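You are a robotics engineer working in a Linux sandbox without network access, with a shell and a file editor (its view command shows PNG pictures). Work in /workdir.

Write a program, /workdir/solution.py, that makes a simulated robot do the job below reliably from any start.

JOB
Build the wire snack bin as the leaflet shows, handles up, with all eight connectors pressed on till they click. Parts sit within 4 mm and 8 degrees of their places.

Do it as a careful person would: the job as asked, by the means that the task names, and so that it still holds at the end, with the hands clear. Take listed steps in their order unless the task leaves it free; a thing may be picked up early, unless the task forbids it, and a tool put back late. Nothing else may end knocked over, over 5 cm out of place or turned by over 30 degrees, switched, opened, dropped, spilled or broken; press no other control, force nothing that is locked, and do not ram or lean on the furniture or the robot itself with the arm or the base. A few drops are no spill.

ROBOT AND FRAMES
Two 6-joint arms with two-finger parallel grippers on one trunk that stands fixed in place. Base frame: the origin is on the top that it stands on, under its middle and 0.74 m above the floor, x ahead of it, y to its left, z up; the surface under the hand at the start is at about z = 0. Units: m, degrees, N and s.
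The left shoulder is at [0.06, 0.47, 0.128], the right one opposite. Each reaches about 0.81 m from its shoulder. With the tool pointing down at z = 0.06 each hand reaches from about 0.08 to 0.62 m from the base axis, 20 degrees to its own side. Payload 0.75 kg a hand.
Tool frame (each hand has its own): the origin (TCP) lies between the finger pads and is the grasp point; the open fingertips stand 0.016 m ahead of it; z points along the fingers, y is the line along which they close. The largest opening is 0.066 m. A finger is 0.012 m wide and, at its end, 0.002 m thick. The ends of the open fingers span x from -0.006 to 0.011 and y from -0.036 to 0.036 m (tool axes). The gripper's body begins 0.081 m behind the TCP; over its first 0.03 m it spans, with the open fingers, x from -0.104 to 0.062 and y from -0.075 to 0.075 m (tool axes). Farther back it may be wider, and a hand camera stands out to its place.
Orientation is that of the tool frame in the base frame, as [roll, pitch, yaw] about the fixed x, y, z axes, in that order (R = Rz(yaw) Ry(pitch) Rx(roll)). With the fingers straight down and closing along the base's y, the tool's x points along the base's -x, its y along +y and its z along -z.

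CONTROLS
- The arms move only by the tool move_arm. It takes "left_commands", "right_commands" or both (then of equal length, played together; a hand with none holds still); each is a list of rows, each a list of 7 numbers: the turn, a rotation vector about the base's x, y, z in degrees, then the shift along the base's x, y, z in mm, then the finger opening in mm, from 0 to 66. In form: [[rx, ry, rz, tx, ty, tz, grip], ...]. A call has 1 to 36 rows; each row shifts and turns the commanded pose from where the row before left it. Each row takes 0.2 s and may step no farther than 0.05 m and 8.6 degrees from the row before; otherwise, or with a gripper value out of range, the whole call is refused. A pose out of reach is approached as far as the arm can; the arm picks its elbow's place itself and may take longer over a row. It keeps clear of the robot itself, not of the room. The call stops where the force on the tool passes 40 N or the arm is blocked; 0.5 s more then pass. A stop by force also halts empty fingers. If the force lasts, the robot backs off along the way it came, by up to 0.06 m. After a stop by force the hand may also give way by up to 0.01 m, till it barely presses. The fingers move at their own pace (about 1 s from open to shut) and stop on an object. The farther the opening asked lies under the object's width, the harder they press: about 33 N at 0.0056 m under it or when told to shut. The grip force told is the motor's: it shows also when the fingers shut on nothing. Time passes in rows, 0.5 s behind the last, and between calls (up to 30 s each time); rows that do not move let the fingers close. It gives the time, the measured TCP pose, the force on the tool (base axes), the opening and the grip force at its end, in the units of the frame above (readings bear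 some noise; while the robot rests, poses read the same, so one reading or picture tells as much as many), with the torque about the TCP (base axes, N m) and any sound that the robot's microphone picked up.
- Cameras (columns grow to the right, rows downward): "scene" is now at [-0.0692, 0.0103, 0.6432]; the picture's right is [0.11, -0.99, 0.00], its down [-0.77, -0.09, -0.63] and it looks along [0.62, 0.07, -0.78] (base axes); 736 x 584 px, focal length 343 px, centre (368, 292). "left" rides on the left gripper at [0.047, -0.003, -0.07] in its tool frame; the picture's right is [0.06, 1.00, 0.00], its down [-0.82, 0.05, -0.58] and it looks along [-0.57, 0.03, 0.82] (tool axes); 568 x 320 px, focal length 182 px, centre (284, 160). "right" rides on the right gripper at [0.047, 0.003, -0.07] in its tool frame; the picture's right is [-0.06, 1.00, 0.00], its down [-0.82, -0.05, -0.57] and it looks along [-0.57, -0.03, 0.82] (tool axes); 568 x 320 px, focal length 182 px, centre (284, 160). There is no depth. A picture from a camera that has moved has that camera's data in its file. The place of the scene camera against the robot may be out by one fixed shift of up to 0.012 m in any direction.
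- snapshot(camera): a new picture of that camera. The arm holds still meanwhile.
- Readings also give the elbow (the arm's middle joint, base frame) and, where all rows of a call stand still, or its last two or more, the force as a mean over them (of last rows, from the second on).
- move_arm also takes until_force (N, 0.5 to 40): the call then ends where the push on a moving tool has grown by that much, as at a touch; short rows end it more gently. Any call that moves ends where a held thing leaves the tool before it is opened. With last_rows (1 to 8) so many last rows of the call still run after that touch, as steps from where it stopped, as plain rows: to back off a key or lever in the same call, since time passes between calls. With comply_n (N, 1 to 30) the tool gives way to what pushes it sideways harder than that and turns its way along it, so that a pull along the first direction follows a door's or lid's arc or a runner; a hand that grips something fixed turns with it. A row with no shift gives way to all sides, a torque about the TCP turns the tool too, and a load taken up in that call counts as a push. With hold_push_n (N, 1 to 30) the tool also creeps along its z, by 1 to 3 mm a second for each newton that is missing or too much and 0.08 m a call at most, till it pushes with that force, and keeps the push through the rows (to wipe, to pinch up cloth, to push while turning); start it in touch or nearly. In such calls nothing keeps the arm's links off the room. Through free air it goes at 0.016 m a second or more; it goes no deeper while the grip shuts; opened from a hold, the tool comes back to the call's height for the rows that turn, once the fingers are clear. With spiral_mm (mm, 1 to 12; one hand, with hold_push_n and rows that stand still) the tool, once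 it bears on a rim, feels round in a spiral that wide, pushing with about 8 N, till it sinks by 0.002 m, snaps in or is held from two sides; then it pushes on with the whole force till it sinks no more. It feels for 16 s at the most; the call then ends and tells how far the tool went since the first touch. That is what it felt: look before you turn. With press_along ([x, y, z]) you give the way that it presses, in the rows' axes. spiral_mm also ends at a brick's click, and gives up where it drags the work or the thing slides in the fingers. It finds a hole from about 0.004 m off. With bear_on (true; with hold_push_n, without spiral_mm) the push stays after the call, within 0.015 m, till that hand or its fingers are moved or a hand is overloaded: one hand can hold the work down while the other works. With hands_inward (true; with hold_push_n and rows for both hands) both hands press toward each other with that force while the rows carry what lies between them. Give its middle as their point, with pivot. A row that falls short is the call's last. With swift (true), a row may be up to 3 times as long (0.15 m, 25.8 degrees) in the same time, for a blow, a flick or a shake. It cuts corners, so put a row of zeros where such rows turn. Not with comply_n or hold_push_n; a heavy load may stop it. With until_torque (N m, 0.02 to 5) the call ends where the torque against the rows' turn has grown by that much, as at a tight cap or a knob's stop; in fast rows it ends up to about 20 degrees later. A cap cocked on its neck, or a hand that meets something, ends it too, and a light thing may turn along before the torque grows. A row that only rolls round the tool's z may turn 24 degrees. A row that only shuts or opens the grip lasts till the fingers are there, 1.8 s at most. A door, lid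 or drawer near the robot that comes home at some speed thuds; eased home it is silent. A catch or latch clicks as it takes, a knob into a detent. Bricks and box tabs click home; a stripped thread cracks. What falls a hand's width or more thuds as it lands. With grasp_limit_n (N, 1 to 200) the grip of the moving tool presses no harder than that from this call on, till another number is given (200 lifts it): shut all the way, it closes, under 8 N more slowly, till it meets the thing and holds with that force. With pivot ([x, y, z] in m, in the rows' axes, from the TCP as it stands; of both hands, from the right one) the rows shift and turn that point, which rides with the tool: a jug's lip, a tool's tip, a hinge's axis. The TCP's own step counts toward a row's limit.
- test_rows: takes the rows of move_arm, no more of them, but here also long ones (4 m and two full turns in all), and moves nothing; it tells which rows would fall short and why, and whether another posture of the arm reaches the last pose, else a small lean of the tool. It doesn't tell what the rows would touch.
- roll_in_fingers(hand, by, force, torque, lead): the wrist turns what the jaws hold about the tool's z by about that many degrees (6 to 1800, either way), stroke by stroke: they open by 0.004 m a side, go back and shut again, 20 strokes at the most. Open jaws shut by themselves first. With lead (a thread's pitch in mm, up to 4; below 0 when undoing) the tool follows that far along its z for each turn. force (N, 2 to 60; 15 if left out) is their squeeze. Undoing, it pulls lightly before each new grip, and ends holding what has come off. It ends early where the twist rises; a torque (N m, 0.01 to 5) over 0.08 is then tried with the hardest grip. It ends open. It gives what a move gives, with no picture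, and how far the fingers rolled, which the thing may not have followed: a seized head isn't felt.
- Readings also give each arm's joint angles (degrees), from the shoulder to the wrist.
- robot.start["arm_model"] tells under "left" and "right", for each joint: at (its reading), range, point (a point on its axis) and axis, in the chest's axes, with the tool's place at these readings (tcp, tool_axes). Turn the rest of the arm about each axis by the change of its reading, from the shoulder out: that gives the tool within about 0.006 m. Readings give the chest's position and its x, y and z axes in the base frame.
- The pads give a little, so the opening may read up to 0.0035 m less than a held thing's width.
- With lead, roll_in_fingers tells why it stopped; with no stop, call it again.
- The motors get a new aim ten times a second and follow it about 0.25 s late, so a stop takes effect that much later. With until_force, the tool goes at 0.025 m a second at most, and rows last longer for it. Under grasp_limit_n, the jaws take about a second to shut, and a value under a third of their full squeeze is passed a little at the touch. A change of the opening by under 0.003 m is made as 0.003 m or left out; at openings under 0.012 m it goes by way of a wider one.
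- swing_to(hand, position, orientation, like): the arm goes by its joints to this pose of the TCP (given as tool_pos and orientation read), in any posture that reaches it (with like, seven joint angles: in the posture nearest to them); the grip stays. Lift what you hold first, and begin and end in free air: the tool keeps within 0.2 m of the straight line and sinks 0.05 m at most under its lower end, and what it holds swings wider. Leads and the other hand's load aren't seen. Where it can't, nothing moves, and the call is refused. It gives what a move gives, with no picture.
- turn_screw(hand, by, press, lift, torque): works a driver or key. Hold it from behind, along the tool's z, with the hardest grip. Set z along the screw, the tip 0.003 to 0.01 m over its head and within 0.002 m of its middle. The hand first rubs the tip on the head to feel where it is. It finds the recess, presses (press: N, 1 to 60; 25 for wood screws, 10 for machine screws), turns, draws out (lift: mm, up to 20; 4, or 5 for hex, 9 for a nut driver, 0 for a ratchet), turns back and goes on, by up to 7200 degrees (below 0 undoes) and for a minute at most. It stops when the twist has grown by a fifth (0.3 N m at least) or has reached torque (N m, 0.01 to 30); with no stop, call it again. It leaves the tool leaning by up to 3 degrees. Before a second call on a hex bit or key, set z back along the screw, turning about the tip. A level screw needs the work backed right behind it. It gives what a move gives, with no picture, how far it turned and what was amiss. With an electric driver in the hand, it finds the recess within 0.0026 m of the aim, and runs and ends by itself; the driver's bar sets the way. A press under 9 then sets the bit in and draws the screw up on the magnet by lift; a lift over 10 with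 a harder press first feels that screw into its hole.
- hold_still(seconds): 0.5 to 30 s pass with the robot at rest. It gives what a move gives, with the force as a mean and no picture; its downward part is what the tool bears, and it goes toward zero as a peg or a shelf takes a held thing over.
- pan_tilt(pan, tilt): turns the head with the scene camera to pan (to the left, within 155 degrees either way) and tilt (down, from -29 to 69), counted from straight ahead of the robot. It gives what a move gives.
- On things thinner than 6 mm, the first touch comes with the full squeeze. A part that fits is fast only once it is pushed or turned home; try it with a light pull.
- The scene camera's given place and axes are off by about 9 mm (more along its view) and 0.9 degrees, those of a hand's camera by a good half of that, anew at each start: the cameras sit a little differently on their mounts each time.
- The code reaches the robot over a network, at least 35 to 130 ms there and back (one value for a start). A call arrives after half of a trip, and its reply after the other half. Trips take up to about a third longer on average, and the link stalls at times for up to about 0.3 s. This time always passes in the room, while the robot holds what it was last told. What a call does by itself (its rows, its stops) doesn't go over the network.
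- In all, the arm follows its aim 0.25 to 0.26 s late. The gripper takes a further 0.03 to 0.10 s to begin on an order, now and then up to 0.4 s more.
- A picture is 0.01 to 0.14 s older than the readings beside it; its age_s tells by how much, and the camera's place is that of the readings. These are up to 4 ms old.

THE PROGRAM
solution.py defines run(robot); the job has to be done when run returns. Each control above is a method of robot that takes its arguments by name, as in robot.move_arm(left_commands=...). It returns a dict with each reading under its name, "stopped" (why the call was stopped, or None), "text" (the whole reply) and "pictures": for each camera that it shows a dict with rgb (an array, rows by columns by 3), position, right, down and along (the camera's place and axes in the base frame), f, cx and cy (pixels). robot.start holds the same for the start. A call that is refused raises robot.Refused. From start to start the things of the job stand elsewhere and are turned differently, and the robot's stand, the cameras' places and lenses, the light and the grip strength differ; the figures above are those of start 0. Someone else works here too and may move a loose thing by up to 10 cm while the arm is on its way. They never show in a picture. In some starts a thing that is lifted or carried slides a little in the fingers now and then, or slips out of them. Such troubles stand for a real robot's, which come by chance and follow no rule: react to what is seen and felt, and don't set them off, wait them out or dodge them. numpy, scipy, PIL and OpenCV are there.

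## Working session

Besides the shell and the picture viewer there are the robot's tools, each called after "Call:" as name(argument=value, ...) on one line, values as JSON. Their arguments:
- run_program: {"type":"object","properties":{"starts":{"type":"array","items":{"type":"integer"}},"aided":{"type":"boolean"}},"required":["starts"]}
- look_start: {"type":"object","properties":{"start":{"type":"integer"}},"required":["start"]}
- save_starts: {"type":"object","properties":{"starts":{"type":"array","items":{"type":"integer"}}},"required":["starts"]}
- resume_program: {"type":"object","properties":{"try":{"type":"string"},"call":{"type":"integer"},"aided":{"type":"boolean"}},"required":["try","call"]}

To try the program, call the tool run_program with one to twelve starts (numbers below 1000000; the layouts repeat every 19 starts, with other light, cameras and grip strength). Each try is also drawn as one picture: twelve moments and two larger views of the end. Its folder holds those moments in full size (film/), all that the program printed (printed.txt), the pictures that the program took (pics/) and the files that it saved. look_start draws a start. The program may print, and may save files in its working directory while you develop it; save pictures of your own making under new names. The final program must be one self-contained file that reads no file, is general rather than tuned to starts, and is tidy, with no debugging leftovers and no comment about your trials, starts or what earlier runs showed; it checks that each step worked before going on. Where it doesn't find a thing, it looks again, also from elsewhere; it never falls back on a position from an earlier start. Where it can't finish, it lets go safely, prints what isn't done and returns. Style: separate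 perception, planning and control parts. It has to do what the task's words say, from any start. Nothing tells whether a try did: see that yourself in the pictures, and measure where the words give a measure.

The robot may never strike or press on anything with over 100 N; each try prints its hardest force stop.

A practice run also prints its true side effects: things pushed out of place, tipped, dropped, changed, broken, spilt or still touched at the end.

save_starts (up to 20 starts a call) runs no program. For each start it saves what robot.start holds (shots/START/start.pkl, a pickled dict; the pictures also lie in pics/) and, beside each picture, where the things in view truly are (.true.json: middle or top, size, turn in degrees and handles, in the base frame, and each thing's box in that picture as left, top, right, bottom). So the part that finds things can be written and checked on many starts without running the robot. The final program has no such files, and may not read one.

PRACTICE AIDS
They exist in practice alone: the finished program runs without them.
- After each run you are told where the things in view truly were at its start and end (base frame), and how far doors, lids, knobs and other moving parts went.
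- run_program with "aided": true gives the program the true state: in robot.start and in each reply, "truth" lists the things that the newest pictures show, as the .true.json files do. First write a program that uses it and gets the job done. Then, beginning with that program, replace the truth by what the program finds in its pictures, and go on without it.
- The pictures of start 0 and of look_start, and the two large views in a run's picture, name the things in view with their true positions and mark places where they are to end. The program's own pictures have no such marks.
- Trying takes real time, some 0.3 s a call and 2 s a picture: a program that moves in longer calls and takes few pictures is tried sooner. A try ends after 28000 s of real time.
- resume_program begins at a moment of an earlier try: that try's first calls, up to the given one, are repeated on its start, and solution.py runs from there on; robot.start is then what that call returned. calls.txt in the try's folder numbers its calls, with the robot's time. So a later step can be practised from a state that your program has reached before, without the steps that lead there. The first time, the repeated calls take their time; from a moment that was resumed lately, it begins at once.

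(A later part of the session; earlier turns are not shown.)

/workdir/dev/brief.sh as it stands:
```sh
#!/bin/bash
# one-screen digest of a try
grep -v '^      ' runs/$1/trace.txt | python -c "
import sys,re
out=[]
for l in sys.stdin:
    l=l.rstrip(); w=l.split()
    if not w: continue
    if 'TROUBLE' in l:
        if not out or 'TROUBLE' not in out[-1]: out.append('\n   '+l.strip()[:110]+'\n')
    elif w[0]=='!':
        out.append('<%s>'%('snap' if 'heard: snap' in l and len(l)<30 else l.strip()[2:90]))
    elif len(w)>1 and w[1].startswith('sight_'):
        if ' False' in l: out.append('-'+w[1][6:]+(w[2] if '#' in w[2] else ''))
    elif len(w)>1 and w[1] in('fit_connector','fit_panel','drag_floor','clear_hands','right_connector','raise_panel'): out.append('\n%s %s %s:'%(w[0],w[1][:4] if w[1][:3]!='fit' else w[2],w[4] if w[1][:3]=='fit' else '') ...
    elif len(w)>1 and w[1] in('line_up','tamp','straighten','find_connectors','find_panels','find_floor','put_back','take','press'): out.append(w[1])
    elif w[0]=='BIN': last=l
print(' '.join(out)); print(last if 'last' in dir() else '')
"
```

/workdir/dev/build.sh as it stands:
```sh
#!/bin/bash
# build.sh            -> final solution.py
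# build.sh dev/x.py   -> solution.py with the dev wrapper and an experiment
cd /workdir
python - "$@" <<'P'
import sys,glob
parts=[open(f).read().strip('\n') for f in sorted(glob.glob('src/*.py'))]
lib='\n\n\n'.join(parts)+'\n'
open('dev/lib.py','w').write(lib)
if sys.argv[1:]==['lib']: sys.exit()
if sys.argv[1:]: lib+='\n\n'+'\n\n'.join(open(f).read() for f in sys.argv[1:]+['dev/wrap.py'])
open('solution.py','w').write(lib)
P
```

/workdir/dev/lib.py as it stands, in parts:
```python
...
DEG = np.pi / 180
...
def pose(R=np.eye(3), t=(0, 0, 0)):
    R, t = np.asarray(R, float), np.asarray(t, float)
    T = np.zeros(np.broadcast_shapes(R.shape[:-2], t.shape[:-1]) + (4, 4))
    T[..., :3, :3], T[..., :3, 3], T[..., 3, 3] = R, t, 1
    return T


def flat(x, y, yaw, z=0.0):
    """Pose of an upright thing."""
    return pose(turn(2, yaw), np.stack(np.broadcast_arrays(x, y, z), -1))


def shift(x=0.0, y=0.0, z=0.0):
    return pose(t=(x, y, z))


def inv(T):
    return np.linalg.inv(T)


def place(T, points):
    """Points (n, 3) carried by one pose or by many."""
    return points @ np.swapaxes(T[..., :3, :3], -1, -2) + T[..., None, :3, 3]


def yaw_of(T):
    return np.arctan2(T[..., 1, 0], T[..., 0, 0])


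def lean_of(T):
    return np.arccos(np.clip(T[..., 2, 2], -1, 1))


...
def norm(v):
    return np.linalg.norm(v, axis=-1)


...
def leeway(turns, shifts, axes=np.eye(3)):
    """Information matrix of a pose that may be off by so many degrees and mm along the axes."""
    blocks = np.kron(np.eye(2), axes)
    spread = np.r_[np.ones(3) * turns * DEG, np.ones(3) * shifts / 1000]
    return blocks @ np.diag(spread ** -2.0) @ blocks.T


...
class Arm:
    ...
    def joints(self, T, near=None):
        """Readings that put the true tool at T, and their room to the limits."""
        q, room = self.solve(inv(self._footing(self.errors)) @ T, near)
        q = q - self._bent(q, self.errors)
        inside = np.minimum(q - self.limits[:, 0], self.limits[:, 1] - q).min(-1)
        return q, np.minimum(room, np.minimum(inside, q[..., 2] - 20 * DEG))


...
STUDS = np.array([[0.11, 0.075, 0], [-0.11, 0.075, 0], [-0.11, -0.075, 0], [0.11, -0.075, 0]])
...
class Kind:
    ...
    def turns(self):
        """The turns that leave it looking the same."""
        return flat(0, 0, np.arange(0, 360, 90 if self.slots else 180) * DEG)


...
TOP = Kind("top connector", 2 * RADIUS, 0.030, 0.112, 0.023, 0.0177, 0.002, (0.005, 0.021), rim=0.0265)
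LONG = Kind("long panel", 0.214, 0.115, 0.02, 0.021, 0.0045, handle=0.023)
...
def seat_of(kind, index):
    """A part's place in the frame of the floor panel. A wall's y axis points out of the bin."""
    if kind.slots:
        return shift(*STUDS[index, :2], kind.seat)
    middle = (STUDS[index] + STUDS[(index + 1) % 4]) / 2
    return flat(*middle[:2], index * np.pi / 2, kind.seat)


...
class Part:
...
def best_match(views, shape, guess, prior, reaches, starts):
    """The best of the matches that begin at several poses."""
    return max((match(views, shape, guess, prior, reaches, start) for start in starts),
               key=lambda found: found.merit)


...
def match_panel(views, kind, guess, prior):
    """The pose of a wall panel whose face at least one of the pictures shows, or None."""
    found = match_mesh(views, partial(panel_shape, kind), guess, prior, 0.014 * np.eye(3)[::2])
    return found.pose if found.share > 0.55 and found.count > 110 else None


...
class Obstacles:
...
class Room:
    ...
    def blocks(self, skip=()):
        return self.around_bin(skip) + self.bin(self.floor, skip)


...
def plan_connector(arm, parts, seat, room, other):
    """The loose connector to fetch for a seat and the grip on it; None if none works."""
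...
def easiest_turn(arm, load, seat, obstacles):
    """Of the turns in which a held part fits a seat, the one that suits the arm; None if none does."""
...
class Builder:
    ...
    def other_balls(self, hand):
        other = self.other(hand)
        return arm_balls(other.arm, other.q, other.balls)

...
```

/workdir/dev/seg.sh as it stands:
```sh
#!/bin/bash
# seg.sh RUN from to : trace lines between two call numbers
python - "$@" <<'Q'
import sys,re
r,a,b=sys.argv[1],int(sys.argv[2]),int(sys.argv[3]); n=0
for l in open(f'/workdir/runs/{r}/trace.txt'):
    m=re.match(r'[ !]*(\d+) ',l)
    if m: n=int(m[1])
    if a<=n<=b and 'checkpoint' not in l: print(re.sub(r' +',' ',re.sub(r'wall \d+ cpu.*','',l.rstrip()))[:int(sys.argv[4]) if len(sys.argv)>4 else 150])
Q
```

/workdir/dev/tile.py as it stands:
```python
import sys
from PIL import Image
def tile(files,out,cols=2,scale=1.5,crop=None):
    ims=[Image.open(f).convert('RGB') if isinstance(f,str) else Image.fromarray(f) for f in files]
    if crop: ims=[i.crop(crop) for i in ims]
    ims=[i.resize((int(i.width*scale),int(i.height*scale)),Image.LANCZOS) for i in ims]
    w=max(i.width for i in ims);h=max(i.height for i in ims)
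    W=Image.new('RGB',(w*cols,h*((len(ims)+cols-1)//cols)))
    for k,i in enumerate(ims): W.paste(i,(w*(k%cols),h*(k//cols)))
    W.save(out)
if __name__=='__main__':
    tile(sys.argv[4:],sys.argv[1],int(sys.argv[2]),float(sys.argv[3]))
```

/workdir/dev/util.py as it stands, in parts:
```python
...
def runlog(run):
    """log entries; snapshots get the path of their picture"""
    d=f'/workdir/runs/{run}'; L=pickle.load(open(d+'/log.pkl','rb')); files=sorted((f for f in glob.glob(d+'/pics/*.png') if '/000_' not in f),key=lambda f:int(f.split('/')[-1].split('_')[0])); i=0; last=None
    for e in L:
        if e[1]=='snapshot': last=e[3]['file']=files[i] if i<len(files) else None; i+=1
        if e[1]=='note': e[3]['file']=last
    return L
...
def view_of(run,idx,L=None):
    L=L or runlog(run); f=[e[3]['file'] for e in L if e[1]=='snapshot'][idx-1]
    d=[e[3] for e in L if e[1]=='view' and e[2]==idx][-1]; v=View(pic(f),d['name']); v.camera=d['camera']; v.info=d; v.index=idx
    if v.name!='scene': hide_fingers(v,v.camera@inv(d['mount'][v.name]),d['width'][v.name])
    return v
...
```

```bash
cd /workdir && cat src/30_vision.py src/10_geometry.py; cat dev/util.py
```

```text
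# ---------------------------------------------------------------------------
# Perception: laying line models of known parts over pictures
# ---------------------------------------------------------------------------

DARK_EDGE, ANY_EDGE = 0.0, -1.0  # a mark is one of these, or a dark wire of a given radius
GLARE = 0.45  # pixels by which the bright side of an edge spreads over the dark one


class View:
    """One picture, the true pose of its camera, and the pixels that the own hand hides."""

    def __init__(self, picture, name):
        self.name = name
        self.rgb = picture["rgb"].astype(np.float32)
        self.grey = self.rgb @ np.float32([0.5, 0.4, 0.1])
        self.focal = picture["f"]
        self.centre = np.array([picture["cx"], picture["cy"]]) - 0.5
        self.told = self.camera = camera_pose(picture)
        self.hidden = np.zeros(self.grey.shape, bool)

    @property
    def eye(self):
        return self.camera[:3, 3]

    def project(self, points):
        local = (points - self.eye) @ self.camera[:3, :3]
        depth = np.maximum(local[..., 2], 1e-3)
        return self.centre + self.focal * local[..., :2] / depth[..., None], depth

    def ray(self, pixels):
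        flat_part = (np.asarray(pixels, float) - self.centre) / self.focal
        return np.insert(flat_part, 2, 1.0, axis=-1) @ self.camera[:3, :3].T

    def at_height(self, pixels, z):
        ray = self.ray(pixels)
        return self.eye + ray * ((z - self.eye[2]) / ray[..., 2])[..., None]

    def shows(self, pixels):
        rows, columns = self.hidden.shape
        u, v = np.moveaxis(np.rint(np.clip(pixels, -1, 1e4)).astype(int), -1, 0)
        inside = (u >= 2) & (u < columns - 2) & (v >= 2) & (v < rows - 2)
        return inside & ~self.hidden[np.clip(v, 0, rows - 1), np.clip(u, 0, columns - 1)]


def sample(image, pixels):
    """Image values at an array of pixel positions of any shape."""
    spots = np.asarray(pixels, np.float32).reshape(-1, 2)
    padded = np.pad(spots, ((0, -len(spots) % 1024), (0, 0))).reshape(-1, 1024, 2)
    values = cv2.remap(image, padded, None, cv2.INTER_LINEAR, borderMode=cv2.BORDER_REPLICATE)
    values = values.reshape((-1,) + image.shape[2:])[:len(spots)]
    return values.reshape(pixels.shape[:-1] + image.shape[2:])


def marks(points, along, outward, kind):
    """Rows of a line model: point, direction of the line, its outer side, kind of mark."""
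    points = np.asarray(points, float).reshape(-1, 3)
    return np.c_[points, np.broadcast_to(along, points.shape),
                 np.broadcast_to(outward, points.shape), np.full(len(points), kind)]


def line(a, b, kind, outward=(0, 0, 0), step=0.005):
    a, b = np.array(a, float), np.array(b, float)
    count = max(2, int(norm(b - a) / step))
    return marks(a + np.outer((np.arange(count) + 0.5) / count, b - a), (b - a) / norm(b - a),
                 outward, kind)


def spokes(count):
    angles = np.arange(count) * 2 * np.pi / count
    return np.c_[np.cos(angles), np.sin(angles), np.zeros(count)]


def rim(eye, centre, radius, height, kind, count=40):
    """The round parts of the outline of an upright cylinder, seen from above."""
    out = spokes(count)
    points = centre + radius * out
    points[((eye - points) * out).sum(1) < 0, 2] += height
    return marks(points, np.cross(UP, out), out, kind)


def carried(T, model):
    R = T[:3, :3].T
    return np.c_[place(T, model[:, :3]), model[:, 3:6] @ R, model[:, 6:9] @ R, model[:, 9]]


def outlined(view, shape, T):
    """A shape (a function from the eye's place to a line model) at the pose T, for one view."""
    return carried(T, shape((view.eye - T[:3, 3]) @ T[:3, :3]))


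def profiles(view, model, offsets):
    """For each mark: its pixel, the way across its line, and how well it fits at each offset."""
    pixels, depth = view.project(model[:, :3])
    along = view.project(model[:, :3] + 1e-4 * model[:, 3:6])[0] - pixels
    along /= norm(along)[:, None] + 1e-12
    across = along[:, ::-1] * [-1, 1]
    outward = view.project(model[:, :3] + 1e-4 * model[:, 6:9])[0] - pixels
    across[(outward * across).sum(1) < 0] *= -1
    pixels = np.where(depth[:, None] > 0.015, pixels, -1e3)
    track = pixels[:, None] + offsets[:, None] * across[:, None]

    def beside(image, rows, distance):
        spots = track[rows] + (np.reshape(distance, (-1, 1)) * across[rows])[:, None]
        return sum(sample(image, spots + k * along[rows, None]) for k in (-1, 0, 1)) / 3

    response = np.zeros(track.shape[:2])
    rows = model[:, 9] > 0
    if rows.any():
        half = np.maximum(model[rows, 9] * view.focal / depth[rows], 0.5)
        a, b = beside(view.grey, rows, -half - 1.2), beside(view.grey, rows, half + 1.2)
        core = (beside(view.grey, rows, -0.6 * half) + beside(view.grey, rows, 0.6 * half)) / 2
        response[rows] = ((a + b) / 2 - core - 0.25 * abs(a - b)) / ((a + b) / 2 + 10)
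        response[rows] /= np.clip(3 * half - 0.5, 1, 4)[:, None]  # thick wires have to be darker
    rows = model[:, 9] == DARK_EDGE
    if rows.any():
        a, b = beside(view.grey, rows, -0.8), beside(view.grey, rows, 0.8)
        response[rows] = (b - a) / (b.max(1, keepdims=True) + 10)
    rows = model[:, 9] == ANY_EDGE
    if rows.any():
        a, b = beside(view.rgb, rows, -0.8), beside(view.rgb, rows, 0.8)
        response[rows] = norm(b - a) / (np.maximum(a, b).max((1, 2))[:, None] + 10)
    return pixels, across, response


def strength(response):
    return np.clip((response - 0.04) / 0.15, 0, 1)


def follow_marks(view, model, reach):
    """Seeks each mark across its line: that direction, the pixel found, weight, in sight."""
    offsets = span(reach, 0.5)
    pixels, across, response = profiles(view, model, offsets)
    best = np.argmax((response * np.exp(-0.25 * (offsets / reach) ** 2))[:, 1:-1], 1) + 1
    a, b, c = (response[np.arange(len(model)), best + k] for k in (-1, 0, 1))
    offset = offsets[best] + np.clip(0.25 * (a - c) / np.minimum(a - 2 * b + c, -1e-6), -0.5, 0.5)
    found = pixels + (offset + GLARE * (model[:, 9] == DARK_EDGE))[:, None] * across
    seen = view.shows(pixels) & view.shows(found)
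    return across, found, strength(b) * (b >= a) * (b >= c) * seen, seen


def pixel_slopes(view, points, centre, across):
    """How far points move across their lines as their shape turns about `centre` and shifts."""
    pixels, depth = view.project(points)
    slope = np.c_[across * view.focal, -(across * (pixels - view.centre)).sum(1)]
    slope = slope / depth[:, None] @ view.camera[:3, :3].T
    return np.c_[np.cross(points - centre, slope), slope]


def search(views, shape, guess, prior, reach=16):
    """The pose within the leeway of a guess that lays the most marks on lines, by random trials."""
    offsets, slopes, tables = span(reach, 0.5), [], []
    for view in views:
        model = outlined(view, shape, guess)
        pixels, across, response = profiles(view, model, offsets)
        seen = view.shows(pixels)
        slopes.append(pixel_slopes(view, model[seen, :3], guess[:3, 3], across[seen]))
        tables.append(np.tanh(np.maximum(response[seen], 0) / 0.25))
    spread = np.linalg.cholesky(inv(prior))
    slopes, table = np.float32(2 * np.vstack(slopes) @ spread), np.vstack(tables)
    table = np.pad(np.float32(table - table.mean(1, keepdims=True)), ((0, 0), (1, 1)))
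    rows, random = np.arange(len(table))[:, None], np.random.default_rng(0)
    trials = 1.3 * random.normal(size=(4000, 6))
    for keep, stir in (150, 0.35), (60, 0.2), (25, 0.1), (10, 0.05), (1, 0):
        columns = np.clip(slopes @ np.float32(trials.T) + (2 * reach + 1.5), 0, table.shape[1] - 1)
        scores = table[rows, columns.astype(int)].sum(0) - 0.5 * (trials ** 2).sum(1)
        best = trials[np.argsort(-scores)[:keep]]
        trials = np.vstack([best, np.repeat(best, 1500 // keep, 0) + stir * random.normal(size=(1500, 6))])
    return nudged(guess, spread @ best[0])


@dataclass
class Match:
    pose: np.ndarray
    information: np.ndarray
    count: int  # marks that lie on their lines in the pictures
    share: float  # of the marks in sight

    @property
    def merit(self):
        return self.share * np.sqrt(self.count)


def match(views, shape, guess, prior, reaches, start=None, noise=0.4):
    """Refines the pose of a shape, from the guess or from another start."""
    T = guess if start is None else start
    for reach in reaches:
        found = []
        for view in views:
            model = shape((view.eye - T[:3, 3]) @ T[:3, :3])
            found.append((view, model[:, :3], *follow_marks(view, carried(T, model), reach)))
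        for tolerance in np.array([0.3, 0.15, 0.15]) * reach:
            information, pull, count = prior.copy(), -prior @ gap(guess, T), 0
            for view, points, across, pixels, weight, _ in found:
                points = place(T, points)
                miss = ((pixels - view.project(points)[0]) * across).sum(1)
                slope = pixel_slopes(view, points, T[:3, 3], across)
                trust = weight / (1 + (miss / tolerance) ** 2) / noise ** 2
                information += (slope * trust[:, None]).T @ slope
                pull += slope.T @ (trust * miss)
                count += int(((weight > 0.15) & (abs(miss) < 0.7)).sum())
            T = nudged(T, np.linalg.solve(information, pull))
    return Match(T, information, count, count / max(sum(f[-1].sum() for f in found), 1))


def best_match(views, shape, guess, prior, reaches, starts):
    """The best of the matches that begin at several poses."""
    return max((match(views, shape, guess, prior, reaches, start) for start in starts),
               key=lambda found: found.merit)


def match_mesh(views, shape, guess, prior, cell):
    """The best fit of a wire panel; as its mesh repeats, the fits one cell aside are tried too."""
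    found = match(views, shape, guess, prior, (2, 1.5), search(views, shape, guess, prior))
    for _ in range(2):
        asides = [found.pose @ pose(t=way * step) for step in cell for way in (-1, 1)]
        rival = best_match(views, shape, guess, prior, (2, 1.5), asides)
        if rival.merit <= found.merit:
            break
        found = rival
    return found
# ---------------------------------------------------------------------------
# Geometry (metres and radians; a pose is a 4 x 4 matrix in the base frame)
# ---------------------------------------------------------------------------

DEG = np.pi / 180
UP = np.array([0.0, 0.0, 1.0])


def turn(axis, angle):
    """Rotation matrices about the x, y or z axis (0, 1, 2), for one angle or many."""
    angle = np.asarray(angle, float)
    i, j = (axis + 1) % 3, (axis + 2) % 3
    R = np.zeros(angle.shape + (3, 3))
    R[..., axis, axis] = 1
    R[..., i, i] = R[..., j, j] = np.cos(angle)
    R[..., j, i] = np.sin(angle)
    R[..., i, j] = -R[..., j, i]
    return R


def rotation(vector):
    return Rotation.from_rotvec(vector).as_matrix()


def rotvec(R):
    return Rotation.from_matrix(R).as_rotvec()


def pose(R=np.eye(3), t=(0, 0, 0)):
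    R, t = np.asarray(R, float), np.asarray(t, float)
    T = np.zeros(np.broadcast_shapes(R.shape[:-2], t.shape[:-1]) + (4, 4))
    T[..., :3, :3], T[..., :3, 3], T[..., 3, 3] = R, t, 1
    return T


def flat(x, y, yaw, z=0.0):
    """Pose of an upright thing."""
    return pose(turn(2, yaw), np.stack(np.broadcast_arrays(x, y, z), -1))


def shift(x=0.0, y=0.0, z=0.0):
    return pose(t=(x, y, z))


def inv(T):
    return np.linalg.inv(T)


def place(T, points):
    """Points (n, 3) carried by one pose or by many."""
    return points @ np.swapaxes(T[..., :3, :3], -1, -2) + T[..., None, :3, 3]


def yaw_of(T):
    return np.arctan2(T[..., 1, 0], T[..., 0, 0])


def lean_of(T):
    return np.arccos(np.clip(T[..., 2, 2], -1, 1))


def levelled(T, z=0.0):
    return flat(T[0, 3], T[1, 3], yaw_of(T), z)


def wrap(angle, period=2 * np.pi):
    return (angle + period / 2) % period - period / 2


def gap(A, B):
    """Turn (about its own origin) and shift that take pose A to pose B."""
    return np.concatenate([rotvec(B[..., :3, :3] @ np.swapaxes(A[..., :3, :3], -1, -2)),
                           B[..., :3, 3] - A[..., :3, 3]], -1)


def near(A, B, degrees, millimetres):
    way = gap(A, B)
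    return norm(way[:3]) < degrees * DEG and norm(way[3:]) < millimetres / 1000


def nudged(T, step):
    return pose(rotation(step[..., :3]) @ T[..., :3, :3], T[..., :3, 3] + step[..., 3:])


def norm(v):
    return np.linalg.norm(v, axis=-1)


def grid(*axes):
    """All combinations of the values, one row each."""
    return np.stack(np.meshgrid(*axes, indexing="ij"), -1).reshape(-1, len(axes))


def span(reach, step):
    return np.arange(-reach, reach + step / 2, step)


def leeway(turns, shifts, axes=np.eye(3)):
    """Information matrix of a pose that may be off by so many degrees and mm along the axes."""
    blocks = np.kron(np.eye(2), axes)
    spread = np.r_[np.ones(3) * turns * DEG, np.ones(3) * shifts / 1000]
    return blocks @ np.diag(spread ** -2.0) @ blocks.T


def about(information, lever):
    """An information matrix that holds for a point at `lever` from a pose, for the pose itself."""
    carry = np.eye(6)
    carry[3:, :3] = np.cross(lever, np.eye(3))
    return carry.T @ information @ carry


def scatter(T, information, count):
    """The pose, and others that are as far from it as its leeway makes likely."""
    steps = np.random.default_rng(0).multivariate_normal(np.zeros(6), inv(information), count)
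    return [T, *(nudged(T, step) for step in steps)]


def pointing(heading, tilt):
    """Tool axes with the fingers down, tipped by `tilt` toward `heading`; the camera is below."""
    return turn(2, heading) @ turn(1, np.pi - np.asarray(tilt))


import sys,json,pickle,glob,time; sys.path.insert(0,'/workdir/dev')
from lib import *
from tile import tile
np.set_printoptions(precision=2,suppress=True,linewidth=200)
import lib; lib._get_spy=lambda:None
def pic(path):
    d=json.load(open(path[:-4]+'.json')); d['rgb']=cv2.imread(path)[...,::-1].copy(); return d
def draw(v,pts,s=2,img=None,col=(0,255,0),r=6):
    if img is None: img=cv2.resize(v.rgb.astype('uint8'),None,fx=s,fy=s,interpolation=cv2.INTER_CUBIC)
    uv,z=v.project(np.asarray(pts)[:,:3])
    for u in (uv[z>0.01]+.5)*s-.5:
        if abs(u).max()<1e4: cv2.circle(img,(int(round(u[0]*8)),int(round(u[1]*8))),r,col,-1,cv2.LINE_AA,3)
    return img
def shp(v,shape,T): return carried(T,shape((v.eye-T[:3,3])@T[:3,:3]))
def things(n): return json.load(open(f'/workdir/shots/{n}/pics/000_scene.true.json'))['things']
def g6(A,B): return gap(A,B)/np.r_[[DEG]*3,[.001]*3]
def runlog(run):
    """log entries; snapshots get the path of their picture"""
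    d=f'/workdir/runs/{run}'; L=pickle.load(open(d+'/log.pkl','rb')); files=sorted((f for f in glob.glob(d+'/pics/*.png') if '/000_' not in f),key=lambda f:int(f.split('/')[-1].split('_')[0])); i=0; last=None
    for e in L:
        if e[1]=='snapshot': last=e[3]['file']=files[i] if i<len(files) else None; i+=1
        if e[1]=='note': e[3]['file']=last
    return L
def notes(L,tag): return [e[3] for e in L if e[1]=='note' and e[2]==tag]
def overlay(run,idx,s=2,by=None,crop=None):
    """picture number idx (1-based, order of snapshots) with the logged matches"""
    L=runlog(run); f=[e[3]['file'] for e in L if e[1]=='snapshot'][idx-1]
    img=cv2.resize(cv2.imread(f)[...,::-1],None,fx=s,fy=s,interpolation=cv2.INTER_CUBIC); txt=[]
    for e in L:
        if e[1]=='match' and e[2]==idx and (by is None or e[3]['by'] in by):
            col=(0,255,0) if e[3]['share']>.7 else (255,255,0) if e[3]['share']>.5 else (255,0,0)
            for u in (e[3]['uv']+.5)*s-.5: cv2.circle(img,(int(round(u[0]*8)),int(round(u[1]*8))),6,col,-1,cv2.LINE_AA,3)
            txt.append('%s %.2f'%(e[3]['by'][-9:],e[3]['share']))
    if crop: img=img[crop[1]*s:crop[3]*s,crop[0]*s:crop[2]*s].copy()
    cv2.putText(img,'#%d '%idx+' '.join(txt)[:110],(4,14),0,.45,(0,255,255),1)
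    return img
def view_of(run,idx,L=None):
    L=L or runlog(run); f=[e[3]['file'] for e in L if e[1]=='snapshot'][idx-1]
    d=[e[3] for e in L if e[1]=='view' and e[2]==idx][-1]; v=View(pic(f),d['name']); v.camera=d['camera']; v.info=d; v.index=idx
    if v.name!='scene': hide_fingers(v,v.camera@inv(d['mount'][v.name]),d['width'][v.name])
    return v
def joint_log(run,side):
    st=pickle.load(open(f'/workdir/runs/{run}/start.pkl','rb')); A=Arm(st,side); aim=A.read_joints(st); T=A.chain(aim)[0]; out=[]
    for e in runlog(run):
        if e[1]=='move_arm' and side+'_commands' in e[2]:
            for r in e[2][side+'_commands']: T=nudged(T,np.r_[np.array(r[:3])*DEG,np.array(r[3:6])/1000])
            q=A.read_joints(e[3])
            if e[3]['stopped']: T=A.chain(q)[0]
            out.append((e[0],A.solve(T,q)[0],q,np.array(e[3][side+'_ft_force']),len(e[2][side+'_commands'])))
    return out
def last_overlay(run,idx,s=2,crop=None,by=None):
    L=runlog(run); f=[e[3]['file'] for e in L if e[1]=='snapshot'][idx-1]
    img=cv2.resize(cv2.imread(f)[...,::-1],None,fx=s,fy=s,interpolation=cv2.INTER_CUBIC)
    es=[e for e in L if e[1]=='match' and e[2]==idx and (by is None or e[3]['by'] in by)]
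    if es:
        for u in (es[-1][3]['uv']+.5)*s-.5: cv2.circle(img,(int(round(u[0]*8)),int(round(u[1]*8))),6,(0,255,0),-1,cv2.LINE_AA,3)
    if crop: img=img[crop[1]*s:crop[3]*s,crop[0]*s:crop[2]*s].copy()
    cv2.putText(img,'#%d '%idx+(' %.2f'%es[-1][3]['share'] if es else ''),(4,14),0,.45,(0,255,255),1); return img
def snaps(run): return [(i+1,e[0],e[2]['camera']) for i,e in enumerate(e for e in runlog(run) if e[1]=='snapshot')]
```

```bash
cd /workdir && for r in 50 51 52 53 54 55 56 57 59; do echo $r $(grep BIN runs/016_start$r/trace.txt | tail -1 | sed 's/f\[[^]]*\]//g; s/BIN \[[^]]*\]//' | tr -s ' '); done; for r in 56 57 59; do bash dev/brief.sh 016_start$r | head -40 | cut -c1-200 | grep -v BIN; done
```

```text
50 l[-0 74 89 y0 t0] l[1 -75 89 y0 t0] s[-109 -1 78 y1 t0] s[110 0 78 y1 t0] t[-108 -75 127 y0 t0] t[-110 74 127 y0 t0] t[109 75 127 y1 t0] t[111 -75 127 y0 t0]
51 l[-1 75 89 y0 t0] l[-2 -76 89 y0 t1] s[-111 0 78 y0 t0] s[109 -0 78 y0 t0] t[-111 75 127 y-1 t0] t[-112 -75 127 y0 t1] t[109 -76 127 y0 t1] t[109 74 127 y0 t0]
52 l[0 -75 89 y0 t0] l[1 75 89 y0 t0] s[-110 1 78 y0 t0] s[110 0 78 y0 t0] t[-109 75 127 y-1 t0] t[-110 -74 127 y-1 t0] t[110 -76 127 y0 t0] t[111 74 127 y1 t0]
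53 l[-0 75 89 y0 t0] l[1 -75 89 y0 t0] s[-110 1 78 y0 t0] s[110 0 78 y0 t0] t[-109 -75 127 y2 t0] t[-109 75 127 y-1 t0] t[110 -75 127 y1 t0] t[110 75 127 y1 t0]
54 l[-0 -74 89 y0 t0] l[0 76 89 y0 t0] s[-110 2 78 y0 t0] s[110 1 78 y0 t0] t[-110 -74 127 y1 t0] t[-110 76 127 y0 t0] t[110 -74 127 y0 t0] t[110 76 127 y2 t0]
55 l[-0 74 89 y0 t0] l[1 -75 89 y0 t0] s[-109 -1 78 y-0 t0] s[110 1 78 y-0 t0] t[-109 -75 127 y1 t0] t[-110 74 127 y1 t0] t[110 75 127 y1 t0] t[112 -75 127 y1 t0]
56 l[-0 -75 89 y0 t0] l[1 74 89 y0 t0] s[-109 1 78 y0 t0] s[110 -1 78 y-0 t0] t[-109 -75 127 y-1 t0] t[-109 75 127 y-0 t0] t[110 -76 127 y-2 t0] t[110 73 127 y0 t0]
57 l[-1 -74 89 y0 t0] l[2 76 89 y0 t0] s[-110 2 78 y0 t0] s[110 -1 78 y0 t0] t[-108 76 127 y0 t0] t[-111 -73 127 y-1 t0] t[109 -75 127 y-1 t0] t[112 74 127 y0 t0]
59 l[-1 75 89 y0 t0] l[0 -76 89 y0 t2] s[-110 1 78 y0 t0] s[110 1 78 y1 t0] t[-110 -79 127 y1 t2] t[-111 74 127 y1 t0] t[109 76 127 y0 t0] t[110 -77 127 y-1 t2]
find_panels find_connectors 
44 foot 1: take line_up press <snap> 
73 drag : -floorleft#23 take -floorleft#25 
88 drag : 
88 foot 0: take line_up press <snap> 
114 foot 2: take line_up press <snap> 
139 foot 3: take line_up -floorleft#34 press <snap> 
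163 long 0: take take line_up 
207 long 2: take take line_up -floorleft#52 
251 short 1: take take line_up 
295 short 3: take take line_up -floorright#65 -floorleft#67 
345 top 0: take line_up 
   TROUBLE in line_up out of the left arm's reach
 
353 clea : put_back find_connectors find_floor 
381 drag : 
381 top 0: take line_up 
   TROUBLE in line_up out of the left arm's reach
 
389 clea : put_back find_connectors find_floor 
414 drag : 
414 top 0: take line_up -floorleft#86 line_up -floorleft#89 press <snap> 
464 top 1: take line_up press <snap> 
494 top 2: take line_up line_up -floorleft#100 line_up -floorright#101 -wall -wall press <snap> 
554 top 3: take line_up -floorright#105 -floorleft#107 press <snap> 
584 clea :
find_panels find_connectors 
42 foot 1: take line_up -floorleft#22 press <snap> 
66 drag : -floorleft#23 take -floorleft#25 
81 drag : 
81 foot 0: take line_up press <snap> 
107 foot 2: -connectorleft#29 find_connectors take line_up press <snap> 
140 foot 3: take line_up press <snap> 
164 long 0: take take line_up -floorleft#47 
208 long 2: take take line_up -floorleft#56 straighten take 
262 short 1: take take line_up -floorleft#65 -wall -floorleft#68 
311 short 3: take take line_up -floorleft#74 -floorleft#77 
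355 top 0: take line_up 
   TROUBLE in line_up out of the left arm's reach
 
367 clea : put_back find_connectors find_floor -floorleft#84 
394 drag : 
394 top 0: take line_up -floorright#87 -floorleft#89 line_up 
   TROUBLE in line_up out of the left arm's reach
 
418 clea : put_back find_connectors find_floor -floorleft#94 -floorleft#95 
454 drag : 
454 top 0: take line_up -floorright#98 -floorleft#100 line_up 
   TROUBLE in line_up out of the left arm's reach
 
479 clea : put_back find_connectors find_floor 
508 drag : 
508 top 0: take line_up -floorleft#109 press <snap> 
546 top 1: take line_up -floorright#111 -floorleft#113 press <snap> 
578 top 2: take line_up -floorleft#117 press <snap> 
610 top 3: take line_up -floorleft#121 press <snap> 
643 clea :
find_panels find_connectors 
43 foot 1: take line_up -floorleft#23 press <snap> 
69 drag : take -floorleft#26 
84 drag : 
84 foot 2: take line_up -floorleft#29 press <snap> 
110 foot 3: take line_up -floorleft#32 press <snap> 
136 foot 0: take line_up -floorleft#35 press <snap> 
159 long 0: take 
   TROUBLE in lift the long panel slipped out
 
169 clea : find_panels find_connectors find_floor 
186 long 0: take take line_up -floorleft#50 line_up -floorleft#53 
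251 long 2: take take line_up -floorleft#65 
295 short 1: take take line_up 
344 short 3: take take line_up -floorleft#80 -floorleft#83 
390 top 1: take line_up -floorleft#87 press <snap> 
427 top 2: take line_up -floorleft#91 -wall line_up -floorleft#94 line_up -floorleft#97 line_up -floorleft#100 press <snap> 
502 top 3: take line_up -floorleft#104 -wall press <snap> 
538 top 0: take line_up -floorleft#108 press <snap> 
568 clea :
```

```bash
cd /workdir && bash dev/seg.sh 016_start56 345 390 130 | grep -v '^ [0-9]* \[' | head -50; bash dev/seg.sh 016_start59 159 186 170 | head -40; cat src/20_arm.py
```

```text
345 fit_connector top connector 0 
345 fetch_connector top connector 
 347 sight_connector left#71 True [-0.04 -0.07 0.28 -1.32 0.57 -0.05]
347 take left 
352 lift left 
353 bring_in 0 
353 line_up 0 
 TROUBLE in line_up out of the left arm's reach
 TROUBLE in bring_in out of the left arm's reach
 TROUBLE in fit_connector out of the left arm's reach
 BIN [ 0.6 -4.8 3.5] f[-109 76 24 y-2 t1] f[-110 -74 24 y-3 t0] f[109 -76 24 y-2 t0] f[110 74 24 y-1 t0] l[-1 -75 89 y0 t0] l[1 74
353 clear_hands 
353 put_back left 
355 lower left 
369 let_go left 
372 take_stock 
372 look_over_table 
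 373 sight_floor scene#72 True [-0.01 0.01 -0.03] cost 133 n 9
 373 sight_fixtures scene#72 True
373 find_connectors 
 379 sight_connectors None
379 find_floor left right 
 381 sight_floor left#76 True [0. 0.07 0.01] cost 136 n 9
381 next_seat 
381 drag_floor 
 BIN [ 0.6 -4.9 3.5] f[-109 76 24 y-2 t1] f[-110 -74 24 y-3 t0] f[109 -76 24 y-2 t0] f[110 74 24 y-1 t0] l[-1 -75 89 y0 t0] l[1 74
381 fit_connector top connector 0 
381 fetch_connector top connector 
 383 sight_connector left#77 True [-0.11 0. 0.91 -0.13 0.07 0.31]
383 take left 
388 lift left 
389 bring_in 0 
389 line_up 0 
 TROUBLE in line_up out of the left arm's reach
 TROUBLE in bring_in out of the left arm's reach
 TROUBLE in fit_connector out of the left arm's reach
 BIN [ 0.6 -4.9 3.5] f[-109 76 24 y-2 t1] f[-110 -74 24 y-3 t0] f[109 -76 24 y-2 t0] f[110 74 24 y-1 t0] l[-1 -75 89 y0 t0] l[1 74
389 clear_hands 
389 put_back left 
 159 [-0.36 0.34 -0.77 -1.55 14.94 43.03] F [ 4.6 -5.3 -0.1] w 47.8 (1 0 z0 t0 y-2)
 BIN [-0.3 -6.3 0.7] f[-109 -76 24 y1 t0] f[-110 75 24 y-2 t0] f[110 76 24 y-2 t0] f[111 -75 24 y-1 t0]
159 next_seat 
159 fit_panel long panel 0 
159 fetch_panel long panel 
 163 sight_panel True [-3.55 1.21 0.06 -0.45 -0.32 0.05]
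163 take right 
168 lift right 
 TROUBLE in lift the long panel slipped out
 TROUBLE in fetch_panel the long panel slipped out
 TROUBLE in fit_panel the long panel slipped out
 BIN [-0.3 -6.3 0.7] f[-109 -76 24 y1 t0] f[-110 75 24 y-2 t0] f[110 76 24 y-2 t0] f[111 -75 24 y-1 t0]
169 clear_hands 
169 let_go right 
172 take_stock 
172 look_over_table 
 173 sight_floor scene#38 True [ 0.07 -0.11 0.73] cost 47 n 6
 173 sight_fixtures scene#38 True
173 find_panels 
 177 sight_panels None
178 find_connectors 
 184 sight_connectors None
184 find_floor left right 
 186 sight_floor left#44 True [ 0.06 0.06 -0.01] cost 50 n 6
186 next_seat 
186 fit_panel long panel 0 
186 fetch_panel long panel 
class Arm:
    """Kinematics of one arm: as the motors read it, and as it truly is after calibration."""

    # joint offsets (6), give under gravity (2), tilt (2) and shift (3) of its foot,
    # turn (3) and shift (3) of its camera: how large each may be
    SPREAD = np.r_[np.array([1.0, 1.0, 1.0, 3.0, 2.5, 2.0]) * DEG, [0.08 * DEG] * 2,
                   [0.5 * DEG] * 2, [0.004] * 3, [0.7 * DEG] * 3, [0.005] * 3]
    WEIGHTS = np.array([8.0, 5.0, 3.5, 6.0])  # N: upper arm, two halves of the forearm, hand
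    LIVE = [0, 1, 3, 4, 5, 6]  # the readings list a joint that this arm lacks

    def __init__(self, start, side):
        model = start["arm_model"][side]
        points = np.array(model["point"])[self.LIVE] + start["chest position"]
        self.side = side
        self.housing = 0.03 if side == "right" else -0.03  # of the wrist's motor, beside the forearm
        self.shoulder = points[1]
        up = np.sign(model["axis"][0][2])
        self.signs = np.array([up, 1, 1, up, 1, up])
        self.limits = np.sort(np.array(model["range"])[self.LIVE] * self.signs[:, None]) * DEG
        at = np.array(model["at"])[self.LIVE] * self.signs * DEG
        upper = (points[2] - points[1]) @ turn(2, at[0]) @ turn(1, at[1])
        self.upper = np.round(upper, 2) * [1, 0, 1]
        self.fore = round(norm(points[4] - points[2]), 2)
        self.hand = round(norm(np.array(model["tcp"]) + start["chest position"] - points[4]), 2)
        self.told_mount = inv(self.read_tool(start)) @ camera_pose(start["pictures"][side])
        self.mount_count = 1
        self.errors = np.zeros(len(self.SPREAD))

    def read_tool(self, reply):
        angles = reply[self.side + "_orientation"]
        return pose(Rotation.from_euler("xyz", angles, degrees=True).as_matrix(),
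                    reply[self.side + "_tool_pos"])

    def read_joints(self, reply):
        """The rounded joint readings, refined by the reading of the tool's pose."""
        q = np.array(reply[self.side + "_joint angles"])[self.LIVE] * self.signs * DEG
        T = self.chain(q)[0]
        slope = self.jacobian(q, T[:3, 3])
        weighed = slope.T @ leeway(0.06, 0.2)
        return q + np.linalg.solve(weighed @ slope + np.eye(6) / (0.03 * DEG) ** 2,
                                   weighed @ gap(T, self.read_tool(reply)))

    def chain(self, q):
        """Ideal tool pose, and a point on and the axis of each joint."""
        q = np.asarray(q)
        waist = turn(2, q[..., 0])
        fore = waist @ turn(1, q[..., 1] + q[..., 2])
        rolled = fore @ turn(2, q[..., 3])
        R = rolled @ turn(1, q[..., 4]) @ turn(2, q[..., 5])
        elbow = self.shoulder + waist @ turn(1, q[..., 1]) @ self.upper
        wrist = elbow + self.fore * fore[..., 2]
        root = np.broadcast_to(self.shoulder, elbow.shape)
        points = np.stack([root, root, elbow, wrist, wrist, wrist], -2)
        axes = np.stack([waist[..., 2], waist[..., 1], waist[..., 1], fore[..., 2],
                         rolled[..., 1], R[..., 2]], -2)
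        return pose(R, wrist + self.hand * R[..., 2]), points, axes

    def solve(self, T, near=None):
        """Ideal joint angles for tool poses, and by how much (rad) they stay inside the limits."""
        d = T[..., :3, 3] - self.hand * T[..., :3, 2] - self.shoulder
        a, b, far = norm(self.upper), self.fore, norm(d)
        crook = np.arctan2(self.upper[0], self.upper[2])
        cosine = (far ** 2 - a * a - b * b) / (2 * a * b)
        bend = np.arccos(np.clip(cosine, -1, 1))
        q0 = np.arctan2(d[..., 1], d[..., 0])
        q1 = (np.arctan2(norm(d[..., :2]), d[..., 2]) - crook
              - np.arctan2(b * np.sin(bend), a + b * np.cos(bend)))
        q2 = bend + crook
        W = np.swapaxes(turn(2, q0) @ turn(1, q1 + q2), -1, -2) @ T[..., :3, :3]
        q = np.stack([q0, q1, q2, np.arctan2(W[..., 1, 2], W[..., 0, 2]),
                      np.arccos(np.clip(W[..., 2, 2], -1, 1)),
                      np.arctan2(W[..., 2, 1], -W[..., 2, 0])], -1)
        if near is not None:
            q = near + wrap(q - near)
        room = np.minimum(q - self.limits[:, 0], self.limits[:, 1] - q).min(-1)
        stretch = np.where(cosine > 1, 1 - cosine, bend) - 8 * DEG
        return q, np.minimum(room, np.minimum(stretch, q[..., 4] - 10 * DEG))

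    def jacobian(self, q, point):
        """Turn and shift of a point that rides on the tool, for each joint (6 x 6)."""
        _, points, axes = self.chain(q)
        return np.c_[axes, np.cross(axes, point - points)].T

    def gravity(self, q):
        """Torque of the arm's own weight on its shoulder and elbow."""
        T, points, axes = self.chain(q)
        root, elbow, wrist = points[..., 1, :], points[..., 2, :], points[..., 3, :]
        centres = np.stack([0.3 * root + 0.7 * elbow, 0.7 * elbow + 0.3 * wrist,
                            0.2 * elbow + 0.8 * wrist, 0.55 * wrist + 0.45 * T[..., :3, 3]], -2)
        out = (centres * np.cross(axes[..., 1, :], UP)[..., None, :]).sum(-1)
        outs = (points[..., 1:3, :] * np.cross(axes[..., 1, :], UP)[..., None, :]).sum(-1)
        return np.stack([(out - outs[..., :1]) @ self.WEIGHTS,
                         (out - outs[..., 1:])[..., 1:] @ self.WEIGHTS[1:]], -1)

    def _bent(self, q, errors):
        bent = np.zeros(np.shape(q)) + errors[:6]
        bent[..., 1:3] += errors[6:8] * (self.gravity(q) - [6.0, 3.0])
        return bent

    def _footing(self, errors):
        R = turn(0, errors[8]) @ turn(1, errors[9])
        return pose(R, self.shoulder - R @ self.shoulder + errors[10:13])

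    def tool(self, q, errors=None):
        """True tool pose at these readings."""
        errors = self.errors if errors is None else errors
        return self._footing(errors) @ self.chain(q + self._bent(q, errors))[0]

    def mount(self, errors=None):
        """True camera pose in the tool frame."""
        return nudged(self.told_mount, (self.errors if errors is None else errors)[13:])

    def note_mount(self, tool, camera):
        """Averages the noise out of the told place of the camera on the hand."""
        self.mount_count += 1
        self.told_mount = nudged(self.told_mount,
                                 gap(self.told_mount, inv(tool) @ camera) / self.mount_count)

    def camera(self, told, errors=None):
        """True camera pose for the one that is told with a picture."""
        return self.tool(self.solve(told @ inv(self.told_mount))[0], errors) @ self.mount(errors)

    def joints(self, T, near=None):
        """Readings that put the true tool at T, and their room to the limits."""
        q, room = self.solve(inv(self._footing(self.errors)) @ T, near)
        q = q - self._bent(q, self.errors)
        inside = np.minimum(q - self.limits[:, 0], self.limits[:, 1] - q).min(-1)
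        return q, np.minimum(room, np.minimum(inside, q[..., 2] - 20 * DEG))


class Mast:
    """The scene camera, whose told pose is off by a fixed turn and shift."""

    SPREAD = np.r_[[0.7 * DEG] * 3, [0.008] * 3]

    def __init__(self):
        self.errors = np.zeros(6)

    def camera(self, told, errors=None):
        return nudged(told, self.errors if errors is None else errors)


def camera_pose(picture):
    axes = np.array([picture["right"], picture["down"], picture["along"]]).T
    return pose(Rotation.from_matrix(axes).as_matrix(), picture["position"])
```

```bash
cd /workdir && bash dev/build.sh lib >/dev/null 2>&1; ls runs/016_start56/ck_* | tr '\n' ' '; cat > /tmp/t1.py <<'E'
from util import *
for run,ck in (('016_start56',None),):
    fs=sorted(glob.glob(f'/workdir/runs/{run}/ck_*.pkl'),key=lambda f:int(f.split('_')[-1][:-4]))
    f=[f for f in fs if int(f.split('_')[-1][:-4])<=345][-1]; print(f)
    b=pickle.load(open(f,'rb')); room=b.room; hand=b.left
    seat=room.floor@seat_of(TOP,0); print('seat',seat[:3,3], [ (room.floor@seat_of(TOP,i))[:2,3] for i in range(4)])
    part,grip=plan_connector(hand.arm,[p for p in room.loose if p.kind is TOP],seat,room,b.other_balls(hand))
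    print('grip tilt',180-lean_of(grip)/DEG)
    for z in 0,0.035,0.04:
        q,r=hand.arm.joints(shift(z=z)@seat@TOP.turns@grip); print(z,r/DEG); print(q/DEG)
    load=Part(TOP,inv(grip)); print(yaw_of(easiest_turn(hand.arm,load,seat,Obstacles(room.blocks())))/DEG)
    print(hand.arm.limits/DEG)
E
cd dev && python /tmp/t1.py 2>&1 | tail -30 || true; cd /workdir; PYTHONPATH=dev python /tmp/t1.py
```

```text
runs/016_start56/ck_114.pkl runs/016_start56/ck_139.pkl runs/016_start56/ck_163.pkl runs/016_start56/ck_206.pkl runs/016_start56/ck_250.pkl runs/016_start56/ck_294.pkl runs/016_start56/ck_344.pkl runs/016_start56/ck_381.pkl runs/016_start56/ck_414.pkl runs/016_start56/ck_43.pkl runs/016_start56/ck_463.pkl runs/016_start56/ck_493.pkl runs/016_start56/ck_553.pkl runs/016_start56/ck_73.pkl Traceback (most recent call last):
  File "/tmp/t1.py", line 1, in <module>
    from util import *
ModuleNotFoundError: No module named 'util'Traceback (most recent call last):
  File "/tmp/t1.py", line 1, in <module>
    from util import *
  File "/workdir/dev/util.py", line 2, in <module>
    from lib import *
  File "/workdir/dev/lib.py", line 9, in <module>
    import cv2
ModuleNotFoundError: No module named 'cv2'
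```

```bash
cd /workdir; echo $PYTHONPATH; cat > dev/py <<'E'
#!/bin/bash
PYTHONPATH=$PYTHONPATH:/workdir/dev exec python "$@"
E
chmod +x dev/py; dev/py /tmp/t1.py
```

```text
/workdir/runs/016_start56/ck_344.pkl
seat [0.54 0.26 0.11] [array([0.54, 0.26]), array([0.32, 0.24]), array([0.33, 0.09]), array([0.55, 0.11])]
grip tilt 20.0
0 [ 17.84  47.46  37.   -16.68]
[[ -16.65   45.72   37.84  -18.63  106.29  112.12]
 [ -20.78   22.45   78.05   -7.79   62.9    24.14]
 [ -30.63   32.91   60.76   19.93   84.88  -80.3 ]
 [ -25.39   59.91   11.65    6.9   129.5  -159.98]]
0.035 [  3.16  48.4   34.16 -21.41]
[[ -16.64   49.85   23.16  -19.86  116.24  108.41]
 [ -20.77   21.52   72.77   -7.38   69.05   23.21]
 [ -30.63   32.86   54.16   19.78   91.14  -78.06]
 [ -25.38   56.94   11.65    7.19  132.45 -159.52]]
0.04 [ -1.46  48.47  33.06 -22.15]
[[ -16.64   51.7    18.54  -20.32  118.84  107.34]
 [ -20.77   21.45   71.92   -7.34   69.96   23.08]
 [ -30.63   32.94   53.06   19.78   92.1   -77.71]
 [ -25.38   56.52   11.65    7.23  132.86 -159.45]]
0.0
[[-175.  175.]
 [-104.   70.]
 [   2.  178.]
 [-175.  175.]
 [-105.  126.]
 [-175.  175.]]
```

```bash
cd /workdir; cat > /tmp/t2.py <<'E'
from util import *
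import sys
run,a,b,side=sys.argv[1],int(sys.argv[2]),int(sys.argv[3]),sys.argv[4]; name=sys.argv[5] if len(sys.argv)>5 else None
for e in runlog(run):
    if e[1] in('move_arm','snapshot') and a<=e[0]<=b:
        r=e[3]
        if e[1]=='snapshot': print(e[0],'snap',e[2]); continue
        cmd=e[2].get(side+'_commands'); 
        tr=[(t['name'][:9],np.round(np.array(t['centre'])*1000),t['tilt']) for t in r.get('truth',[]) if name and name in t['name'] and norm(np.array(t['centre'])-r[side+'_tool_pos'])<.14]
        print(e[0],len(cmd) if cmd else '-',np.round(np.array(r[side+'_tool_pos'])*1000),'w',r[side+'_width'],'g',r[side+'_grip_force'],r[side+'_ft_force'],r['stopped'],r.get('heard'),tr)
E
cp /tmp/t2.py dev/t_calls.py; dev/py dev/t_calls.py 016_start59 161 172 right long; cat runs/016_start59/printed.txt | tail -20
```

```text
161 27 [ 348. -281.  153.] w 0.0299 g 0.0 [0.1, 0.7, 1.5] None None []
162 snap {'camera': 'right'}
163 snap {'camera': 'scene'}
164 5 [ 376. -277.  124.] w 0.0299 g 0.1 [-1.7, -2.0, -1.0] None None [('long wire', array([ 476., -300.,   73.]), 2)]
165 3 [ 392. -283.  111.] w 0.0299 g 0.0 [1.0, 0.9, 1.9] None None [('long wire', array([ 476., -300.,   73.]), 2)]
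166 1 [ 390. -284.  106.] w 0.0299 g 0.0 [0.0, 0.7, 1.8] None None [('long wire', array([ 476., -300.,   73.]), 2)]
167 1 [ 391. -284.  104.] w 0.0299 g 0.1 [0.0, -1.0, 1.2] None None [('long wire', array([ 476., -300.,   73.]), 2)]
168 1 [ 391. -285.  103.] w 0.0032 g 29.2 [0.9, 1.7, 4.0] None None [('long wire', array([ 476., -300.,   73.]), 2)]
169 4 [ 392. -284.  144.] w 0.0 g 0.2 [0.3, -0.1, -2.2] None None [('long wire', array([ 460., -298.,   78.]), 3)]
170 1 [ 391. -283.  146.] w 0.0299 g 0.1 [0.8, 0.0, -0.8] None None [('long wire', array([ 460., -297.,   78.]), 3)]
171 7 [ 354. -268.  202.] w 0.0299 g 0.0 [-0.1, 0.8, -1.3] None None []
172 27 [ 375. -470.  313.] w 0.0299 g 0.0 [-0.7, 0.4, -2.2] None None []
Setback: the long panel slipped out
The bin is built.
calls 570 pics 108 wall 1245 cpu 48
```

```bash
cd /workdir; cat > dev/t_tops.py <<'E'
from util import *
import sys
def truth_tops(tr,floor):
    feet=[np.array(t['centre']) for t in tr if 'foot' in t['name'] and 'tray' not in t['name']]
    S=place(floor,STUDS); F=[min(feet,key=lambda f:norm(f[:2]-s[:2])) for s in S]
    if max(norm(f[:2]-s[:2]) for f,s in zip(F,S))>.02: return None
    F=np.array(F); d=F[0]+F[3]-F[1]-F[2]; e=F[0]+F[1]-F[2]-F[3]
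    yaw=np.arctan2(d[1],d[0]); T=flat(*F.mean(0)[:2],yaw)
    out={}
    for t in tr:
        if 'top conn' in t['name']:
            p=place(inv(T),np.array([t['centre']]))[0]; k=norm(STUDS[:,:2]-p[:2]).argmin()
            if norm(STUDS[k,:2]-p[:2])<.01 and abs(p[2]-.127)<.003: out[k]=p[:2]-STUDS[k,:2]
    return out
errs=[];errw=[]
for run in sys.argv[1:]:
    L=runlog(run); sn=[e for e in L if e[1]=='snapshot']
    for i in range(len(sn)-2):
        if [e[2]['camera'] for e in sn[i:i+3]]!=['right','scene','left']: continue
        vs=[view_of(run,i+1+k,L) for k in range(3)]; floor=vs[-1].info['floor']
        tr=sum((e[3].get('truth',[]) for e in sn[i:i+3]),[])
        tt=truth_tops(tr,floor)
        if not tt: continue
        row=[]
        for k,d in tt.items():
            guess=floor@seat_of(TOP,k); prior=leeway([1,.5,1],[2,3,.7],guess[:3,:3])
            f=best_match(vs,partial(connector_outline,TOP),guess,prior,(3,2,1.5),[guess@shift(y=y) for y in(-.003,0,.003)])
            m=(inv(guess)@f.pose@shift(z=.015))[:2,3]
            g=floor@seat_of(LONG,k//2*2); w=match_panel(vs,LONG,g,leeway([2,.3,.4],[1.5,.5,.7],g[:3,:3]))
            wy=np.nan if w is None else place(inv(floor)@w,np.array([[STUDS[k,0]*np.sign(STUDS[k,1]),0,.107]]))[0,1]-STUDS[k,1]
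            row.append('%d: true %.1f top %.1f (%.2f %d) wall %.1f'%(k,d[1]*1e3,m[1]*1e3,f.share,f.count,wy*1e3)); errs.append((m[1]-d[1])*1e3); errw.append((wy-d[1])*1e3)
        print(run[-2:],i+1,' | '.join(row))
print('top',np.std(errs),np.abs(errs).max(),'wall',np.nanstd(errw),np.nanmax(np.abs(errw)),np.isnan(errw).mean())
E
dev/py dev/t_tops.py 016_start61 016_start59 016_start56 016_start50 016_start53 016_start57
```

```text
61 87 1: true 0.2 top -0.7 (0.88 136) wall -0.7
61 94 1: true -0.1 top -0.1 (0.71 120) wall nan | 0: true 0.9 top 1.7 (0.35 58) wall nan
61 101 1: true 3.6 top 3.0 (0.87 72) wall 1.6 | 2: true 1.3 top 1.3 (0.64 105) wall 1.3 | 0: true 3.6 top 3.0 (0.84 90) wall 4.7
59 89 1: true -1.1 top -0.5 (0.82 69) wall -0.9
59 92 1: true 0.3 top 0.2 (0.87 73) wall 0.1
59 95 1: true 0.3 top 0.2 (0.85 71) wall 0.1
59 98 1: true 0.3 top -3.4 (0.42 46) wall -0.3
59 102 2: true 0.8 top 1.1 (0.52 87) wall nan | 1: true -0.6 top -0.5 (0.33 55) wall nan
59 106 2: true -3.2 top -2.7 (0.79 66) wall -2.7 | 3: true -2.8 top -2.8 (0.86 143) wall -2.5 | 1: true -0.6 top -1.3 (0.82 102) wall -0.1
56 91 0: true 3.2 top 3.3 (0.79 66) wall 3.0
56 95 1: true -0.9 top -1.7 (0.60 100) wall nan | 0: true -0.4 top -0.9 (0.74 185) wall nan
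56 98 1: true -0.9 top -1.1 (0.68 113) wall nan | 0: true -0.4 top -0.4 (0.63 106) wall nan
56 101 1: true -0.9 top -1.2 (0.71 118) wall nan | 0: true -0.9 top 0.9 (0.32 54) wall nan
56 105 2: true -0.1 top -0.1 (0.82 136) wall 1.0 | 1: true -0.9 top -1.1 (0.81 123) wall -1.7 | 0: true -0.9 top -1.5 (0.80 133) wall -0.2
50 79 0: true 0.1 top -1.1 (0.53 89) wall nan
50 83 1: true 0.1 top -1.1 (0.87 86) wall -0.5 | 0: true -0.8 top -0.8 (0.72 100) wall -0.7
50 87 1: true 0.1 top -0.3 (0.89 148) wall -0.6 | 0: true 0.2 top -1.3 (0.80 67) wall -0.7 | 3: true -0.1 top -1.5 (0.86 76) wall -0.5
53 82 0: true 4.5 top 4.4 (0.89 74) wall 4.2
53 86 1: true -1.0 top -0.7 (0.55 92) wall -1.0 | 0: true -0.5 top 0.3 (0.52 110) wall -0.5
53 93 2: true -2.0 top -2.8 (0.75 114) wall -1.7 | 1: true 0.7 top 0.3 (0.92 76) wall 0.6 | 0: true 1.2 top 1.1 (0.77 104) wall 1.1
57 111 0: true 0.1 top 0.0 (0.80 66) wall 0.7
57 115 1: true 0.0 top -0.9 (0.63 106) wall nan | 0: true -1.0 top -0.4 (0.55 91) wall nan
57 119 1: true 1.0 top -0.2 (0.73 108) wall -1.0 | 0: true -0.5 top -0.8 (0.77 127) wall 0.5 | 2: true 2.0 top 1.1 (0.85 141) wall 1.6
top 0.8332027092670732 3.705676061604745 wall 0.7466654021276821 1.9903100697934994 0.3023255813953488
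```

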